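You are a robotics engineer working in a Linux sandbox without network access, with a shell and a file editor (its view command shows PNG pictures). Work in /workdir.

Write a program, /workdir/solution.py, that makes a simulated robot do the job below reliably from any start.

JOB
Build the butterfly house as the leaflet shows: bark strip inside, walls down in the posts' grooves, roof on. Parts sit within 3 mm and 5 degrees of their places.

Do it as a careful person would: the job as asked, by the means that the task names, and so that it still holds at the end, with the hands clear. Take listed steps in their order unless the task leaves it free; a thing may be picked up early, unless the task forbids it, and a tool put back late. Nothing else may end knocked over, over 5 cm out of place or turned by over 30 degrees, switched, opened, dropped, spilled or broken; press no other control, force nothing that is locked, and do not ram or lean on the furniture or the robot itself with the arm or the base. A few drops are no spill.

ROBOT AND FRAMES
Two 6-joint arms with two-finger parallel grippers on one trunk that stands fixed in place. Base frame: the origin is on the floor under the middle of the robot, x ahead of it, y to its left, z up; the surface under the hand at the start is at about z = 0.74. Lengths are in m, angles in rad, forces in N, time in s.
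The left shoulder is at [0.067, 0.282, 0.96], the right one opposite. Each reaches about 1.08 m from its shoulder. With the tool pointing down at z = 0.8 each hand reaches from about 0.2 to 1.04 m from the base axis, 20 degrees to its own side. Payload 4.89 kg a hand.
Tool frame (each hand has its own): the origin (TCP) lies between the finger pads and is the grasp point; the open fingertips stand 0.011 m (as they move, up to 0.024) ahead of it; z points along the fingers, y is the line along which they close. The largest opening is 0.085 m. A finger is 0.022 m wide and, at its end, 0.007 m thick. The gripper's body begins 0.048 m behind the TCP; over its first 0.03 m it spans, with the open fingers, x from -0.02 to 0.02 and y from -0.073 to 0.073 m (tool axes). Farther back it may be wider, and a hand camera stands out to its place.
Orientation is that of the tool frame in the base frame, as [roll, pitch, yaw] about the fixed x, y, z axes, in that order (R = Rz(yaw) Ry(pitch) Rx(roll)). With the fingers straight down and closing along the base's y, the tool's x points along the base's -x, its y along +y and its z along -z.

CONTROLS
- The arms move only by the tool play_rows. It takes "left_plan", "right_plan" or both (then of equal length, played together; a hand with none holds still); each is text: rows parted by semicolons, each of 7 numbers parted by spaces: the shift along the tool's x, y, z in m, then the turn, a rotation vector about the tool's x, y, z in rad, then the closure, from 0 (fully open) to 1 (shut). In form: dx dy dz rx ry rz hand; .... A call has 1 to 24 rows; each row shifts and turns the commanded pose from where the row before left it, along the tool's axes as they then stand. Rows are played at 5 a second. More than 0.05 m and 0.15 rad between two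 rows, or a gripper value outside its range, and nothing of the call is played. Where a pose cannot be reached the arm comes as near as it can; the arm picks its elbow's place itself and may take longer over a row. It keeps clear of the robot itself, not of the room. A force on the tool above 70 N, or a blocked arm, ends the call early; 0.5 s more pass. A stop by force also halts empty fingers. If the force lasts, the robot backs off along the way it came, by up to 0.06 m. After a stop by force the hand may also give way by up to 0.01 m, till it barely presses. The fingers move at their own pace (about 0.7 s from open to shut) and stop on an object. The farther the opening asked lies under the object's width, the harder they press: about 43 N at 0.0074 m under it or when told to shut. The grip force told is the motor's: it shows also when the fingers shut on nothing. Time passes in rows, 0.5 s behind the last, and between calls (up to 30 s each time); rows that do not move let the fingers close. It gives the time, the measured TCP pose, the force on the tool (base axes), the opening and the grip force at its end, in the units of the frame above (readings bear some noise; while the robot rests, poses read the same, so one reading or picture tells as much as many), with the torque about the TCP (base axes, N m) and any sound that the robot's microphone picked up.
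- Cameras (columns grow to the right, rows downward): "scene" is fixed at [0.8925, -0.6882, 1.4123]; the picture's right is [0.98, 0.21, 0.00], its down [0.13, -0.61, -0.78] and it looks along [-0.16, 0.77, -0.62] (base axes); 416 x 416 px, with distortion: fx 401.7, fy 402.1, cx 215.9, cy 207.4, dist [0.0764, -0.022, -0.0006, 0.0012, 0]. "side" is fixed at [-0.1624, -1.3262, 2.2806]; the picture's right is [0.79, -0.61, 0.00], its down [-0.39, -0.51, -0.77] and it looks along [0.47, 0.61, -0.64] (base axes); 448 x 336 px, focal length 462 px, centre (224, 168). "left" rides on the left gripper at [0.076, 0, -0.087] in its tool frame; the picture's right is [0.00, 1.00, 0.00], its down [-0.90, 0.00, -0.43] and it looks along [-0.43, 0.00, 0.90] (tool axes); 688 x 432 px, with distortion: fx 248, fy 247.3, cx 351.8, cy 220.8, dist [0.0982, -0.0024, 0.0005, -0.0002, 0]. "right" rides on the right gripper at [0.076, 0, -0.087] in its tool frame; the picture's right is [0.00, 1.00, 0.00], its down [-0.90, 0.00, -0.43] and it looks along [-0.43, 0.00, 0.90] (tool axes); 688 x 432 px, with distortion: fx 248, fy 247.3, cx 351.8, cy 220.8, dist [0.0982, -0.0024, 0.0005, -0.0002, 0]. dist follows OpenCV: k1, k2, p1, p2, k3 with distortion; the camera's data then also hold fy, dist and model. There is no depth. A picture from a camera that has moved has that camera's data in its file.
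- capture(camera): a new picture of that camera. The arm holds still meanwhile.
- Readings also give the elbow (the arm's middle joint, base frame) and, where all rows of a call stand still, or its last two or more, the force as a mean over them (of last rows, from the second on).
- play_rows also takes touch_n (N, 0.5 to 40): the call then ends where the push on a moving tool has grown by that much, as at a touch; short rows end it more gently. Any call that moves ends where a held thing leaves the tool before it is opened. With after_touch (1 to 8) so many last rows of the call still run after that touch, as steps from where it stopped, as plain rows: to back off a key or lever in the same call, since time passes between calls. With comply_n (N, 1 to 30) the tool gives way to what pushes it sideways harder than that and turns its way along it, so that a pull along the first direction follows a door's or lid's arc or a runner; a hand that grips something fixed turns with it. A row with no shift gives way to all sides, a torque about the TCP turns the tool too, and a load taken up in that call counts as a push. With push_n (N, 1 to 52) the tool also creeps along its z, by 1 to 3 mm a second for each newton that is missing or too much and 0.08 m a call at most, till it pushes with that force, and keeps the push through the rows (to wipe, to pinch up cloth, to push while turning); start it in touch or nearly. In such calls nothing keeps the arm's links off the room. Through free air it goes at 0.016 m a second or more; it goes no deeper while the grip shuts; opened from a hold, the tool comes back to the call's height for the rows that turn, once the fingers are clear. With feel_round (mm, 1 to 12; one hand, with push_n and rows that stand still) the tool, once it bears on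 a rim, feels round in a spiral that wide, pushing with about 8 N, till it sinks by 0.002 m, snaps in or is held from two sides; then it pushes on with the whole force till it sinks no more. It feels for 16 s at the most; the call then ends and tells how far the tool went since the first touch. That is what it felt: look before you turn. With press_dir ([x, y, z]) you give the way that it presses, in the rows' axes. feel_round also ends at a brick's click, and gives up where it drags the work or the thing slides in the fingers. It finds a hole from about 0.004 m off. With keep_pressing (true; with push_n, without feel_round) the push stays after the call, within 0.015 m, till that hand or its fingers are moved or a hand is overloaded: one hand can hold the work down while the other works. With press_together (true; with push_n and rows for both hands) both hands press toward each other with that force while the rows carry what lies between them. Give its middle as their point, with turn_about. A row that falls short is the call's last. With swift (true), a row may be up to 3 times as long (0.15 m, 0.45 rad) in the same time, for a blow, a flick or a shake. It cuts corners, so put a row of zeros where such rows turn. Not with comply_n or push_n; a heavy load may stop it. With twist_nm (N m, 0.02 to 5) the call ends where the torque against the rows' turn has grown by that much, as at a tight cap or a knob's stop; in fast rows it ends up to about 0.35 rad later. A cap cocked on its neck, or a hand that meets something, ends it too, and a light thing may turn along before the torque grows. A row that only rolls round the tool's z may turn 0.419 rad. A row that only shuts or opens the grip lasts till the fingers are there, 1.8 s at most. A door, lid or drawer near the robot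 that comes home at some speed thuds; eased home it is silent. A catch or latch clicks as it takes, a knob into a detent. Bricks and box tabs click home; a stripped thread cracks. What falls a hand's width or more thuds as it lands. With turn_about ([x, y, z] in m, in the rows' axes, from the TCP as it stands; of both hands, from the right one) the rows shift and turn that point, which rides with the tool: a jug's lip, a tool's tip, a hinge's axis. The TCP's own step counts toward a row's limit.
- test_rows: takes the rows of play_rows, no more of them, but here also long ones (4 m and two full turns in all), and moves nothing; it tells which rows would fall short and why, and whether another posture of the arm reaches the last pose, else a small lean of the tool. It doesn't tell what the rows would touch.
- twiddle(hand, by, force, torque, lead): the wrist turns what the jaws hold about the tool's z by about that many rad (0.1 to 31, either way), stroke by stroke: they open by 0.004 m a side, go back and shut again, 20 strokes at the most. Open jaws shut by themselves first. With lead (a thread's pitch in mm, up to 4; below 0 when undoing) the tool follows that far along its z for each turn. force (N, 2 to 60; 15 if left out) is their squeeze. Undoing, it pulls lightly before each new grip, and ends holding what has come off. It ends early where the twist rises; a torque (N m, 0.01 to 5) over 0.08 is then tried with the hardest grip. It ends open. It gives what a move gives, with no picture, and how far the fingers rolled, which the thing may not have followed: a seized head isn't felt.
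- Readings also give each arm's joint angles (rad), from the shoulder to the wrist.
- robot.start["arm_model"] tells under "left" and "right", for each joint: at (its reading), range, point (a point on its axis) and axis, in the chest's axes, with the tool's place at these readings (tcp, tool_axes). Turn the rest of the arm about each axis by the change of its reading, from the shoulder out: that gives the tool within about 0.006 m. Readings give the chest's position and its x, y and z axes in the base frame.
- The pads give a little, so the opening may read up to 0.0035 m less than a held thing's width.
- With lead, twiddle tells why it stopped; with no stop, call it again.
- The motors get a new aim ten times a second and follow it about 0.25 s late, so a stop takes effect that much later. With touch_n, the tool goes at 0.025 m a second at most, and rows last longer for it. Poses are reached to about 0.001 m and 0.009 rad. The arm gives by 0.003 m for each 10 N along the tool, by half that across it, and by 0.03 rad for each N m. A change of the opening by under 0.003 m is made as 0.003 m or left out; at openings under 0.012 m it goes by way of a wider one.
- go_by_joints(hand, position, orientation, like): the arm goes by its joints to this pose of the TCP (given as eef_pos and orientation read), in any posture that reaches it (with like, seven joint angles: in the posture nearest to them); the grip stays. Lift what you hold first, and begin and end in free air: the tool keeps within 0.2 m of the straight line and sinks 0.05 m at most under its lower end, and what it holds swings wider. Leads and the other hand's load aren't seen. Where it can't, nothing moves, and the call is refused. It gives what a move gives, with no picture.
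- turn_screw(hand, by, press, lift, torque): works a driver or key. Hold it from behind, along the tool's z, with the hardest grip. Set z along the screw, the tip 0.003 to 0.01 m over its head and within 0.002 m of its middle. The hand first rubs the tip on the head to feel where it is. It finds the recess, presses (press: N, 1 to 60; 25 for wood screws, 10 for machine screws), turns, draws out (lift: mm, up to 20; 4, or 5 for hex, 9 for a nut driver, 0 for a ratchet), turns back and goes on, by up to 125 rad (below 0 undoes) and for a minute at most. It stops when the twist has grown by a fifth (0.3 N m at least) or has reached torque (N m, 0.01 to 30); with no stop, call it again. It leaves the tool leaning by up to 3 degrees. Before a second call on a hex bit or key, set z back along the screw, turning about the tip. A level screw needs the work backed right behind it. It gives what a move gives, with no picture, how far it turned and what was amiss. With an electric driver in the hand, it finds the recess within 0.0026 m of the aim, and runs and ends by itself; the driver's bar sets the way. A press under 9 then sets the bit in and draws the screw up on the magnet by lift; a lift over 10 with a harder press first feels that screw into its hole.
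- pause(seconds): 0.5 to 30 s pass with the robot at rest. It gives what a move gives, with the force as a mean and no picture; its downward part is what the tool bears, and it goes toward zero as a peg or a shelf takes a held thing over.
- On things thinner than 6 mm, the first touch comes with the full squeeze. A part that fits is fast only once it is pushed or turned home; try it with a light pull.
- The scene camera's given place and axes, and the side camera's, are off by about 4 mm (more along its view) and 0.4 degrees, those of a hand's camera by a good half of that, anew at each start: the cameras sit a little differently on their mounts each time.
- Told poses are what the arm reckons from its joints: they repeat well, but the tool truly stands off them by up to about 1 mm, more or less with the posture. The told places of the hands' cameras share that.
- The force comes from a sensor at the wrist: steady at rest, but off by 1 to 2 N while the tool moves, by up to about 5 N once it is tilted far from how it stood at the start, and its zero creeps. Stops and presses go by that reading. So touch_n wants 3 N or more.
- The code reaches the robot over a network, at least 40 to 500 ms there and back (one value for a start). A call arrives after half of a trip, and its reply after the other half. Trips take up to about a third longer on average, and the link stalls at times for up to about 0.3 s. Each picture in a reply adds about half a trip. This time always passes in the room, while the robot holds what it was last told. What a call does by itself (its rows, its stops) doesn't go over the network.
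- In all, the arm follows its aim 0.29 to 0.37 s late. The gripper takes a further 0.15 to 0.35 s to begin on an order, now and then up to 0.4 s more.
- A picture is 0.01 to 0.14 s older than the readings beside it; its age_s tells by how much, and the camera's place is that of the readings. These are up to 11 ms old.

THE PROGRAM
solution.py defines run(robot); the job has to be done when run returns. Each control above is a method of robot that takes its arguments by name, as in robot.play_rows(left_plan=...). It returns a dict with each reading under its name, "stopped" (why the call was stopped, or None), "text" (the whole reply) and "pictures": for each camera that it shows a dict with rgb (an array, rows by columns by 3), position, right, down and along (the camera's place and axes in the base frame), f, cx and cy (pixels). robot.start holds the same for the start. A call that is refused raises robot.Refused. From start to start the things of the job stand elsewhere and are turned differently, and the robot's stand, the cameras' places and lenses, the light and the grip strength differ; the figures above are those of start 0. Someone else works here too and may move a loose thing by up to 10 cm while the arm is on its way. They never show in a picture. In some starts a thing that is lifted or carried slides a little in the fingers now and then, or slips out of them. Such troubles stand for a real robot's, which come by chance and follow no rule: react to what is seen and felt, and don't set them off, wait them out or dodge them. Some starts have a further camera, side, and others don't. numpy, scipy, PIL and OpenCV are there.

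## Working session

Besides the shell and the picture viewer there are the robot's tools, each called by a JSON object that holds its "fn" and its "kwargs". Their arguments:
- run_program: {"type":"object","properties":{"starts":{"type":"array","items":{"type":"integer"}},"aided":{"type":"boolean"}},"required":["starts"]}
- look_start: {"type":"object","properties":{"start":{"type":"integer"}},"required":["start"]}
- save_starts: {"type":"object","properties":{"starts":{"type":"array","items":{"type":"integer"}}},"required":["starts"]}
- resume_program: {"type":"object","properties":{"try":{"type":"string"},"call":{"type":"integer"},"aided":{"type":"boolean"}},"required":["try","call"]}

Start 0 reads:
t: 0.0
left_eef_pos: [0.7161, 0.3208, 0.9975]
left_orientation: [-3.141, 0.0, 3.14]
left_wrist_force: [0.0, 0.0, 0.0]
left_wrist_torque: [0.0, 0.0, 0.0]
left_opening: 0.085
left_grasp_force: 0.1
left_joint angles: [-0.054, 0.419, 0.0, 1.431, 1.852, 1.571, -0.054]
left_elbow: [0.233, 0.422, 1.348]
right_eef_pos: [0.6851, -0.3217, 1.0558]
right_orientation: [-3.141, 0.0, -3.141]
right_wrist_force: [0.0, 0.0, 0.0]
right_wrist_torque: [0.0, 0.0, 0.0]
right_opening: 0.085
right_grasp_force: 0.1
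right_joint angles: [-0.058, 0.316, 0.0, 1.424, 1.74, 1.571, -0.056]
right_elbow: [0.1921, -0.421, 1.3642]
chest position: [-0.0, 0.0, 0.9601]
chest axes: [[1.0, -0.0004, 0.0], [0.0004, 1.0, 0.0], [0.0, 0.0, 1.0]]
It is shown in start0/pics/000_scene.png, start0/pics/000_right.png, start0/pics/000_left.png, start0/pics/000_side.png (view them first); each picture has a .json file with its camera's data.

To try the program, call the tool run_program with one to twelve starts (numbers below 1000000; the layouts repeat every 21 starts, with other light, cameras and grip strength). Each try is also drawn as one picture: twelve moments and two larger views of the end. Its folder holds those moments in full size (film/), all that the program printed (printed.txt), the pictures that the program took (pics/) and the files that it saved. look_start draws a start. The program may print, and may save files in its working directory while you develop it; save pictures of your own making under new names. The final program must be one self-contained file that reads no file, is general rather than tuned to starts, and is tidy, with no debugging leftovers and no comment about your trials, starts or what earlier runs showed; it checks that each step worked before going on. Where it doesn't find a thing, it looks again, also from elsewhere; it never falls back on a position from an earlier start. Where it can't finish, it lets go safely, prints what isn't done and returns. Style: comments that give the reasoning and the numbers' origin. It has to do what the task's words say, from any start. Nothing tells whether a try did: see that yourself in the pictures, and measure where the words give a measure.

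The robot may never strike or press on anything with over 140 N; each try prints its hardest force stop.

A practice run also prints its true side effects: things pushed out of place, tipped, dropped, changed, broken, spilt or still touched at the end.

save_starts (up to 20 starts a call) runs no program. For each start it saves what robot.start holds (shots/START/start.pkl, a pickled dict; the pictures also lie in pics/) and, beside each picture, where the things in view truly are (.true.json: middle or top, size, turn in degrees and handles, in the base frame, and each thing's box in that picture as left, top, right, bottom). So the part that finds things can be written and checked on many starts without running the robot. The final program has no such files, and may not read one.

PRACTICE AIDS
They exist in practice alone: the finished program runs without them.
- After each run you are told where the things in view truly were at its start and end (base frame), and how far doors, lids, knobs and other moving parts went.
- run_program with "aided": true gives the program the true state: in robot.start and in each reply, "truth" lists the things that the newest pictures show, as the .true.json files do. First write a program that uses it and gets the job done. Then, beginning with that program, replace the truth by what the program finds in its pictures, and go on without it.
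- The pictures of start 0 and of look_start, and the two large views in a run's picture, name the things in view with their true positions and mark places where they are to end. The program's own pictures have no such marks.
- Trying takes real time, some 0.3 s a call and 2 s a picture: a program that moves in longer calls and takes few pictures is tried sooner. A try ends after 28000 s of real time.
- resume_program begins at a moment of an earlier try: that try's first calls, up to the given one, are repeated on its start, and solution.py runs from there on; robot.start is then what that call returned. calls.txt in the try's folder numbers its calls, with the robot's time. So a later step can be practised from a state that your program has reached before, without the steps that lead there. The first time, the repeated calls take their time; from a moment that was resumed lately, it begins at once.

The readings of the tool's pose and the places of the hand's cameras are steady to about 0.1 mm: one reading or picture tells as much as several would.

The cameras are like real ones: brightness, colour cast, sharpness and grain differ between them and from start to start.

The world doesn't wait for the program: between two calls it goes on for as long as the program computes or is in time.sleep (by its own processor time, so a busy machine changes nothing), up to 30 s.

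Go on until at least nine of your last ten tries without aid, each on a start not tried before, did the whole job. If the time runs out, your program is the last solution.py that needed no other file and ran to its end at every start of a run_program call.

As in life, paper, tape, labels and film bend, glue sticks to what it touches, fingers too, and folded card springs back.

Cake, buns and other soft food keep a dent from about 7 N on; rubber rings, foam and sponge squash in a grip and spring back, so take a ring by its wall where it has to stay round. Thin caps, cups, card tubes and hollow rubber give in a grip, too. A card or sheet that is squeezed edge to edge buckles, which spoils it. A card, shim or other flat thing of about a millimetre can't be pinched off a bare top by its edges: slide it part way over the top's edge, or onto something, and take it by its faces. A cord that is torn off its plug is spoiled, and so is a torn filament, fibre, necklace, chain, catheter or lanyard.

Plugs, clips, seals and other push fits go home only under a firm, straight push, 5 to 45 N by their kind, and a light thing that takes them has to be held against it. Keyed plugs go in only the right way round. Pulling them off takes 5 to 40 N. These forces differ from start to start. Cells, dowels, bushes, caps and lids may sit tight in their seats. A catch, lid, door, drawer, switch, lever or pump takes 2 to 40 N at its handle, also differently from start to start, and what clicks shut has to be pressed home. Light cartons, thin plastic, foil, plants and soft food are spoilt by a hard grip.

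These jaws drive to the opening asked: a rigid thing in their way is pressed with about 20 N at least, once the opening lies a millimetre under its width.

```bash
cd /workdir; ls -laR . | head -50; cat start0/pics/*.json
```

```text
.:
total 16
drwxr-xr-x  4 agent agent 4096 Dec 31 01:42 .
drwxr-xr-x 22 root  root  4096 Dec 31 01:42 ..
drwxr-xr-x  2 agent agent 4096 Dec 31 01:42 pics
drwxr-xr-x  3 agent agent 4096 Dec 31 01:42 start0

./pics:
total 8
drwxr-xr-x 2 agent agent 4096 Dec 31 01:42 .
drwxr-xr-x 4 agent agent 4096 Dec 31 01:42 ..

./start0:
total 12
drwxr-xr-x 3 agent agent 4096 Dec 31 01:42 .
drwxr-xr-x 4 agent agent 4096 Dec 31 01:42 ..
drwxr-xr-x 2 agent agent 4096 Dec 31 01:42 pics

./start0/pics:
total 1392
drwxr-xr-x 2 agent agent   4096 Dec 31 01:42 .
drwxr-xr-x 3 agent agent   4096 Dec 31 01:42 ..
-rw-r--r-- 1 agent agent    275 Jan  1  1970 000_left.json
-rw-r--r-- 1 agent agent 394061 Jan  1  1970 000_left.png
-rw-r--r-- 1 agent agent    275 Jan  1  1970 000_right.json
-rw-r--r-- 1 agent agent 429942 Jan  1  1970 000_right.png
-rw-r--r-- 1 agent agent    274 Jan  1  1970 000_scene.json
-rw-r--r-- 1 agent agent 300313 Jan  1  1970 000_scene.png
-rw-r--r-- 1 agent agent    197 Jan  1  1970 000_side.json
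-rw-r--r-- 1 agent agent 268577 Jan  1  1970 000_side.png
{"position": [0.6398, 0.3207, 1.0842], "right": [0.0015, 1.0, 0.0006], "down": [0.9023, -0.0016, 0.4311], "along": [0.4311, -0.0001, -0.9023], "f": 248.0, "cx": 351.8, "cy": 220.8, "fy": 247.3, "dist": [0.0982, -0.0024, 0.0005, -0.0002, 0], "model": "radial", "age_s": 0.094}{"position": [0.6088, -0.3216, 1.1423], "right": [0.0011, 1.0, 0.0007], "down": [0.9022, -0.0012, 0.4314], "along": [0.4314, 0.0003, -0.9022], "f": 248.0, "cx": 351.8, "cy": 220.8, "fy": 247.3, "dist": [0.0982, -0.0024, 0.0005, -0.0002, 0], "model": "radial", "age_s": 0.086}{"position": [0.8925, -0.6882, 1.4123], "right": [0.978, 0.2084, 0.0], "down": [0.1294, -0.6071, -0.784], "along": [-0.1634, 0.7668, -0.6208], "f": 401.7, "cx": 215.9, "cy": 207.4, "fy": 402.1, "dist": [0.0764, -0.022, -0.0006, 0.0012, 0], "model": "radial", "age_s": 0.079}{"position": [-0.1624, -1.3262, 2.2806], "right": [0.79, -0.6131, 0.0], "down": [-0.3927, -0.506, -0.7679], "along": [0.4708, 0.6067, -0.6405], "f": 461.6, "cx": 224.0, "cy": 168.0, "age_s": 0.068}
```

View /workdir/start0/pics/000_scene.png

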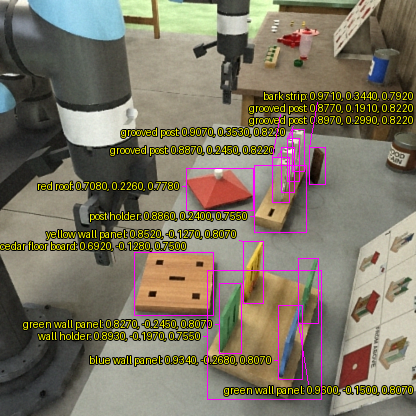

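View /workdir/start0/pics/000_right.png

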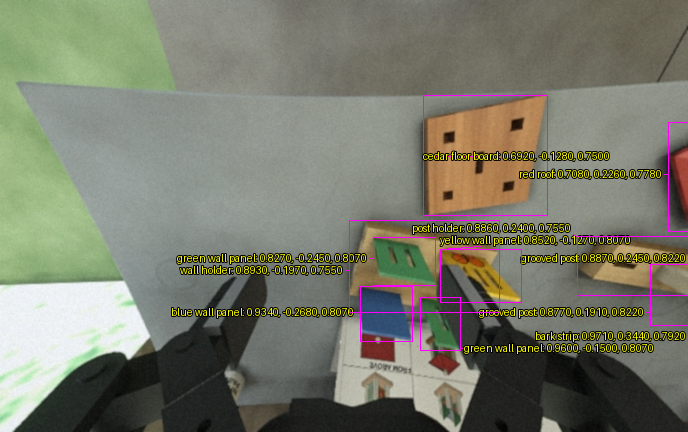

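View /workdir/start0/pics/000_left.png

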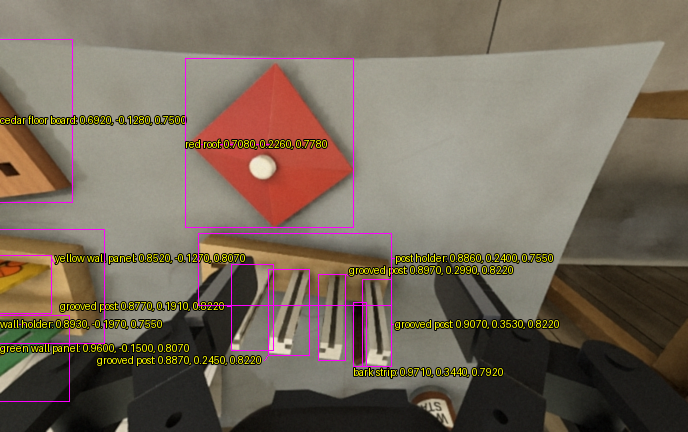

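View /workdir/start0/pics/000_side.png

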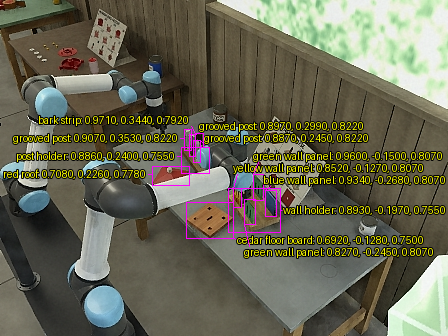

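{"fn": "save_starts", "kwargs": {"starts": [0,1,2,3,4,5,6,7,8,9,10,11,12,13,14,15,16,17,18,19]}}

```text
shots/0: start.pkl, pics/000_scene.true.json, pics/000_right.true.json, pics/000_left.true.json, pics/000_side.true.json
shots/1: start.pkl, pics/000_scene.true.json, pics/000_right.true.json, pics/000_left.true.json, pics/000_side.true.json
shots/2: start.pkl, pics/000_scene.true.json, pics/000_right.true.json, pics/000_left.true.json, pics/000_side.true.json
shots/3: start.pkl, pics/000_scene.true.json, pics/000_right.true.json, pics/000_left.true.json, pics/000_side.true.json
shots/4: start.pkl, pics/000_scene.true.json, pics/000_right.true.json, pics/000_left.true.json, pics/000_side.true.json
shots/5: start.pkl, pics/000_scene.true.json, pics/000_right.true.json, pics/000_left.true.json, pics/000_side.true.json
shots/6: start.pkl, pics/000_scene.true.json, pics/000_right.true.json, pics/000_left.true.json, pics/000_side.true.json
shots/7: start.pkl, pics/000_scene.true.json, pics/000_right.true.json, pics/000_left.true.json, pics/000_side.true.json
shots/8: start.pkl, pics/000_scene.true.json, pics/000_right.true.json, pics/000_left.true.json, pics/000_side.true.json
shots/9: start.pkl, pics/000_scene.true.json, pics/000_right.true.json, pics/000_left.true.json, pics/000_side.true.json
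shots/10: start.pkl, pics/000_scene.true.json, pics/000_right.true.json, pics/000_left.true.json, pics/000_side.true.json
shots/11: start.pkl, pics/000_scene.true.json, pics/000_right.true.json, pics/000_left.true.json, pics/000_side.true.json
shots/12: start.pkl, pics/000_scene.true.json, pics/000_right.true.json, pics/000_left.true.json, pics/000_side.true.json
shots/13: start.pkl, pics/000_scene.true.json, pics/000_right.true.json, pics/000_left.true.json, pics/000_side.true.json
shots/14: start.pkl, pics/000_scene.true.json, pics/000_right.true.json, pics/000_left.true.json, pics/000_side.true.json
shots/15: start.pkl, pics/000_scene.true.json, pics/000_right.true.json, pics/000_left.true.json, pics/000_side.true.json
shots/16: start.pkl, pics/000_scene.true.json, pics/000_right.true.json, pics/000_left.true.json, pics/000_side.true.json
shots/17: start.pkl, pics/000_scene.true.json, pics/000_right.true.json, pics/000_left.true.json, pics/000_side.true.json
shots/18: start.pkl, pics/000_scene.true.json, pics/000_right.true.json, pics/000_left.true.json, pics/000_side.true.json
shots/19: start.pkl, pics/000_scene.true.json, pics/000_right.true.json, pics/000_left.true.json, pics/000_side.true.json
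```

```bash
cd /workdir; nproc; free -g; python3 -c "import cv2, scipy, numpy, PIL; print(cv2.__version__, scipy.__version__, numpy.__version__, PIL.__version__)"; python3 --version; pip list 2>/dev/null
```

```text
2
               total        used        free      shared  buff/cache   available
Mem:               3           0           3           0           0           3
Swap:              0           0           0
4.12.0 1.16.1 2.3.5 12.3.0
Python 3.13.15
```

{"fn": "save_starts", "kwargs": {"starts": [20]}}

```text
shots/20: start.pkl, pics/000_scene.true.json, pics/000_right.true.json, pics/000_left.true.json, pics/000_side.true.json
```

```bash
cd /workdir; ls shots/0 shots/0/pics; cat shots/0/pics/000_scene.true.json; echo; cat shots/0/pics/000_left.true.json; python3 -c "
import pickle
s=pickle.load(open('shots/0/start.pkl','rb'))
for k,v in s.items():
    if k=='pictures':
        for c,p in v.items(): print(c,{a:(b if a!='rgb' else b.shape) for a,b in p.items()})
    else: print(k,repr(v))
"
```

```text
shots/0:
pics
start.pkl

shots/0/pics:
000_left.json
000_left.png
000_left.true.json
000_right.json
000_right.png
000_right.true.json
000_scene.json
000_scene.png
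000_scene.true.json
000_side.json
000_side.png
000_side.true.json
{"time_s": 0.0, "things": [{"name": "cedar floor board", "centre": [0.692, -0.128, 0.75], "size": [0.15, 0.15, 0.02], "yaw": -171.0, "tilt": 0, "foot_top_z": [0.74, 0.76], "box": [134, 252, 213, 315]}, {"name": "grooved post", "centre": [0.907, 0.353, 0.822], "size": [0.024, 0.024, 0.135], "yaw": 80.0, "tilt": 0, "foot_top_z": [0.755, 0.89], "box": [292, 129, 304, 171]}, {"name": "grooved post", "centre": [0.897, 0.299, 0.822], "size": [0.024, 0.024, 0.135], "yaw": 170.0, "tilt": 0, "foot_top_z": [0.755, 0.89], "box": [287, 138, 299, 181]}, {"name": "grooved post", "centre": [0.887, 0.245, 0.822], "size": [0.024, 0.024, 0.135], "yaw": 80.0, "tilt": 0, "foot_top_z": [0.755, 0.89], "box": [281, 147, 294, 192]}, {"name": "grooved post", "centre": [0.877, 0.191, 0.822], "size": [0.024, 0.024, 0.135], "yaw": -10.0, "tilt": 0, "foot_top_z": [0.755, 0.89], "box": [272, 157, 289, 202]}, {"name": "bark strip", "centre": [0.971, 0.344, 0.792], "size": [0.04, 0.012, 0.105], "yaw": 119.0, "tilt": 0, "foot_top_z": [0.74, 0.845], "box": [309, 147, 325, 184]}, {"name": "yellow wall panel", "centre": [0.852, -0.127, 0.807], "size": [0.079, 0.006, 0.119], "yaw": -102.0, "tilt": 0, "foot_top_z": [0.748, 0.867], "box": [243, 241, 263, 303]}, {"name": "green wall panel", "centre": [0.827, -0.245, 0.807], "size": [0.079, 0.006, 0.119], "yaw": -102.0, "tilt": 0, "foot_top_z": [0.748, 0.867], "box": [219, 283, 241, 353]}, {"name": "green wall panel", "centre": [0.96, -0.15, 0.807], "size": [0.079, 0.006, 0.119], "yaw": -102.0, "tilt": 0, "foot_top_z": [0.748, 0.867], "box": [298, 258, 318, 323]}, {"name": "blue wall panel", "centre": [0.934, -0.268, 0.807], "size": [0.079, 0.006, 0.119], "yaw": -102.0, "tilt": 0, "foot_top_z": [0.748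, 0.867], "box": [278, 305, 302, 379]}, {"name": "red roof", "centre": [0.708, 0.226, 0.778], "size": [0.144, 0.144, 0.077], "yaw": 126.0, "tilt": 0, "foot_top_z": [0.74, 0.817], "box": [186, 168, 253, 210]}, {"name": "post holder", "centre": [0.886, 0.24, 0.755], "size": [0.28, 0.07, 0.03], "yaw": -100.0, "tilt": 0, "foot_top_z": [0.74, 0.77], "box": [254, 165, 306, 232]}, {"name": "wall holder", "centre": [0.893, -0.197, 0.755], "size": [0.23, 0.15, 0.03], "yaw": -102.0, "tilt": 0, "foot_top_z": [0.74, 0.77], "box": [207, 270, 321, 399]}]}
{"time_s": 0.0, "things": [{"name": "cedar floor board", "centre": [0.692, -0.128, 0.75], "size": [0.15, 0.15, 0.02], "yaw": -171.0, "tilt": 0, "foot_top_z": [0.74, 0.76], "box": [-46, 39, 72, 202]}, {"name": "grooved post", "centre": [0.907, 0.353, 0.822], "size": [0.024, 0.024, 0.135], "yaw": 80.0, "tilt": 0, "foot_top_z": [0.755, 0.89], "box": [362, 279, 391, 366]}, {"name": "grooved post", "centre": [0.897, 0.299, 0.822], "size": [0.024, 0.024, 0.135], "yaw": 170.0, "tilt": 0, "foot_top_z": [0.755, 0.89], "box": [318, 274, 345, 360]}, {"name": "grooved post", "centre": [0.887, 0.245, 0.822], "size": [0.024, 0.024, 0.135], "yaw": 80.0, "tilt": 0, "foot_top_z": [0.755, 0.89], "box": [268, 269, 309, 355]}, {"name": "grooved post", "centre": [0.877, 0.191, 0.822], "size": [0.024, 0.024, 0.135], "yaw": -10.0, "tilt": 0, "foot_top_z": [0.755, 0.89], "box": [231, 264, 273, 350]}, {"name": "bark strip", "centre": [0.971, 0.344, 0.792], "size": [0.04, 0.012, 0.105], "yaw": 119.0, "tilt": 0, "foot_top_z": [0.74, 0.845], "box": [353, 302, 366, 366]}, {"name": "yellow wall panel", "centre": [0.852, -0.127, 0.807], "size": [0.079, 0.006, 0.119], "yaw": -102.0, "tilt": 0, "foot_top_z": [0.748, 0.867], "box": [-38, 255, 51, 313]}, {"name": "green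 wall panel", "centre": [0.827, -0.245, 0.807], "size": [0.079, 0.006, 0.119], "yaw": -102.0, "tilt": 0, "foot_top_z": [0.748, 0.867]}, {"name": "green wall panel", "centre": [0.96, -0.15, 0.807], "size": [0.079, 0.006, 0.119], "yaw": -102.0, "tilt": 0, "foot_top_z": [0.748, 0.867], "box": [-46, 315, 69, 401]}, {"name": "blue wall panel", "centre": [0.934, -0.268, 0.807], "size": [0.079, 0.006, 0.119], "yaw": -102.0, "tilt": 0, "foot_top_z": [0.748, 0.867]}, {"name": "red roof", "centre": [0.708, 0.226, 0.778], "size": [0.144, 0.144, 0.077], "yaw": 126.0, "tilt": 0, "foot_top_z": [0.74, 0.817], "box": [185, 58, 353, 227]}, {"name": "post holder", "centre": [0.886, 0.24, 0.755], "size": [0.28, 0.07, 0.03], "yaw": -100.0, "tilt": 0, "foot_top_z": [0.74, 0.77], "box": [198, 233, 391, 305]}, {"name": "wall holder", "centre": [0.893, -0.197, 0.755], "size": [0.23, 0.15, 0.03], "yaw": -102.0, "tilt": 0, "foot_top_z": [0.74, 0.77], "box": [-40, 229, 104, 343]}]}stopped None
text 't: 0.0\nleft_eef_pos: [0.7161, 0.3208, 0.9975]\nleft_orientation: [-3.141, 0.0, 3.14]\nleft_wrist_force: [0.0, 0.0, 0.0]\nleft_wrist_torque: [0.0, 0.0, 0.0]\nleft_opening: 0.085\nleft_grasp_force: 0.1\nleft_joint angles: [-0.054, 0.419, 0.0, 1.431, 1.852, 1.571, -0.054]\nleft_elbow: [0.233, 0.422, 1.348]\nright_eef_pos: [0.6851, -0.3217, 1.0558]\nright_orientation: [-3.141, 0.0, -3.141]\nright_wrist_force: [0.0, 0.0, 0.0]\nright_wrist_torque: [0.0, 0.0, 0.0]\nright_opening: 0.085\nright_grasp_force: 0.1\nright_joint angles: [-0.058, 0.316, 0.0, 1.424, 1.74, 1.571, -0.056]\nright_elbow: [0.1921, -0.421, 1.3642]\nchest position: [-0.0, 0.0, 0.9601]\nchest axes: [[1.0, -0.0004, 0.0], [0.0004, 1.0, 0.0], [0.0, 0.0, 1.0]]'
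t 0.0
left_eef_pos [0.7161, 0.3208, 0.9975]
left_orientation [-3.141, 0.0, 3.14]
left_wrist_force [0.0, 0.0, 0.0]
left_wrist_torque [0.0, 0.0, 0.0]
left_opening 0.085
left_grasp_force 0.1
left_joint angles [-0.054, 0.419, 0.0, 1.431, 1.852, 1.571, -0.054]
left_elbow [0.233, 0.422, 1.348]
right_eef_pos [0.6851, -0.3217, 1.0558]
right_orientation [-3.141, 0.0, -3.141]
right_wrist_force [0.0, 0.0, 0.0]
right_wrist_torque [0.0, 0.0, 0.0]
right_opening 0.085
right_grasp_force 0.1
right_joint angles [-0.058, 0.316, 0.0, 1.424, 1.74, 1.571, -0.056]
right_elbow [0.1921, -0.421, 1.3642]
chest position [-0.0, 0.0, 0.9601]
chest axes [[1.0, -0.0004, 0.0], [0.0004, 1.0, 0.0], [0.0, 0.0, 1.0]]
scene {'position': array([ 0.8925, -0.6882,  1.4123]), 'right': array([0.978 , 0.2084, 0.    ]), 'down': array([ 0.1294, -0.6071, -0.784 ]), 'along': array([-0.1634,  0.7668, -0.6208]), 'f': 401.7, 'cx': 215.9, 'cy': 207.4, 'fy': 402.1, 'dist': array([ 0.0764, -0.022 , -0.0006,  0.0012,  0.    ]), 'model': 'radial', 'age_s': 0.079, 'rgb': (416, 416, 3)}
right {'position': array([ 0.6088, -0.3216,  1.1423]), 'right': array([1.1e-03, 1.0e+00, 7.0e-04]), 'down': array([ 0.9022, -0.0012,  0.4314]), 'along': array([ 4.314e-01,  3.000e-04, -9.022e-01]), 'f': 248.0, 'cx': 351.8, 'cy': 220.8, 'fy': 247.3, 'dist': array([ 0.0982, -0.0024,  0.0005, -0.0002,  0.    ]), 'model': 'radial', 'age_s': 0.086, 'rgb': (432, 688, 3)}
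left {'position': array([0.6398, 0.3207, 1.0842]), 'right': array([1.5e-03, 1.0e+00, 6.0e-04]), 'down': array([ 0.9023, -0.0016,  0.4311]), 'along': array([ 4.311e-01, -1.000e-04, -9.023e-01]), 'f': 248.0, 'cx': 351.8, 'cy': 220.8, 'fy': 247.3, 'dist': array([ 0.0982, -0.0024,  0.0005, -0.0002,  0.    ]), 'model': 'radial', 'age_s': 0.094, 'rgb': (432, 688, 3)}
side {'position': array([-0.1624, -1.3262,  2.2806]), 'right': array([ 0.79  , -0.6131,  0.    ]), 'down': array([-0.3927, -0.506 , -0.7679]), 'along': array([ 0.4708,  0.6067, -0.6405]), 'f': 461.6, 'cx': 224.0, 'cy': 168.0, 'age_s': 0.068, 'rgb': (336, 448, 3)}
arm_model {'left': {'at': [-0.05393, 0.41958, 0.0, 1.43204, 1.85145, 1.5708, -0.05463], 'range': [[-2.96706, 2.96706], [-1.65806, 1.95477], [0.0, 0.0], [0.03491, 2.86234], [-1.15192, 4.76475], [-2.96706, 2.96706], [-3.05433, 3.05433]], 'point': [[0.06, 0.42, 0.0], [0.0674, 0.2822, 0.0], [0.0674, 0.2822, 0.0], [0.2333, 0.4223, 0.3881], [0.6094, 0.4426, 0.2795], [0.6162, 0.3158, 0.2795], [0.7161, 0.3212, 0.1795]], 'axis': [[0.0, 0.0, -1.0], [-0.0538, 0.9985, 0.0], [0.0, 0.0, 0.0], [-0.0538, 0.9985, 0.0], [0.0538, -0.9985, 0.0], [0.9986, 0.0538, -0.0002], [0.0002, 0.0, 1.0]], 'slides': [False, False, False, False, False, False, False], 'tcp': [0.716, 0.3212, 0.0374], 'tool_axes': [[-1.0, 0.0007, 0.0002], [0.0007, 1.0, 0.0], [-0.0002, 0.0, -1.0]]}, 'right': {'at': [-0.05672, 0.31608, 0.0, 1.42471, 1.74062, 1.57097, -0.05637], 'range': [[-2.96706, 2.96706], [-1.65806, 1.95477], [0.0, 0.0], [0.03491, 2.86234], [-1.15192, 4.76475], [-2.96706, 2.96706], [-3.05433, 3.05433]], 'point': [[0.06, -0.42, 0.0], [0.0678, -0.2822, 0.0], [0.0678, -0.2822, 0.0], [0.1923, -0.4205, 0.4039], [0.5781, -0.4424, 0.3376], [0.5853, -0.3156, 0.3376], [0.6851, -0.3213, 0.2376]], 'axis':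 [[0.0, 0.0, 1.0], [0.0567, 0.9984, 0.0], [0.0, 0.0, 0.0], [0.0567, 0.9984, 0.0], [-0.0567, -0.9984, 0.0], [-0.9984, 0.0567, 0.0002], [-0.0002, -0.0001, -1.0]], 'slides': [False, False, False, False, False, False, False], 'tcp': [0.6851, -0.3213, 0.0956], 'tool_axes': [[-1.0, 0.0004, 0.0002], [0.0004, 1.0, -0.0001], [-0.0002, -0.0001, -1.0]]}}
```

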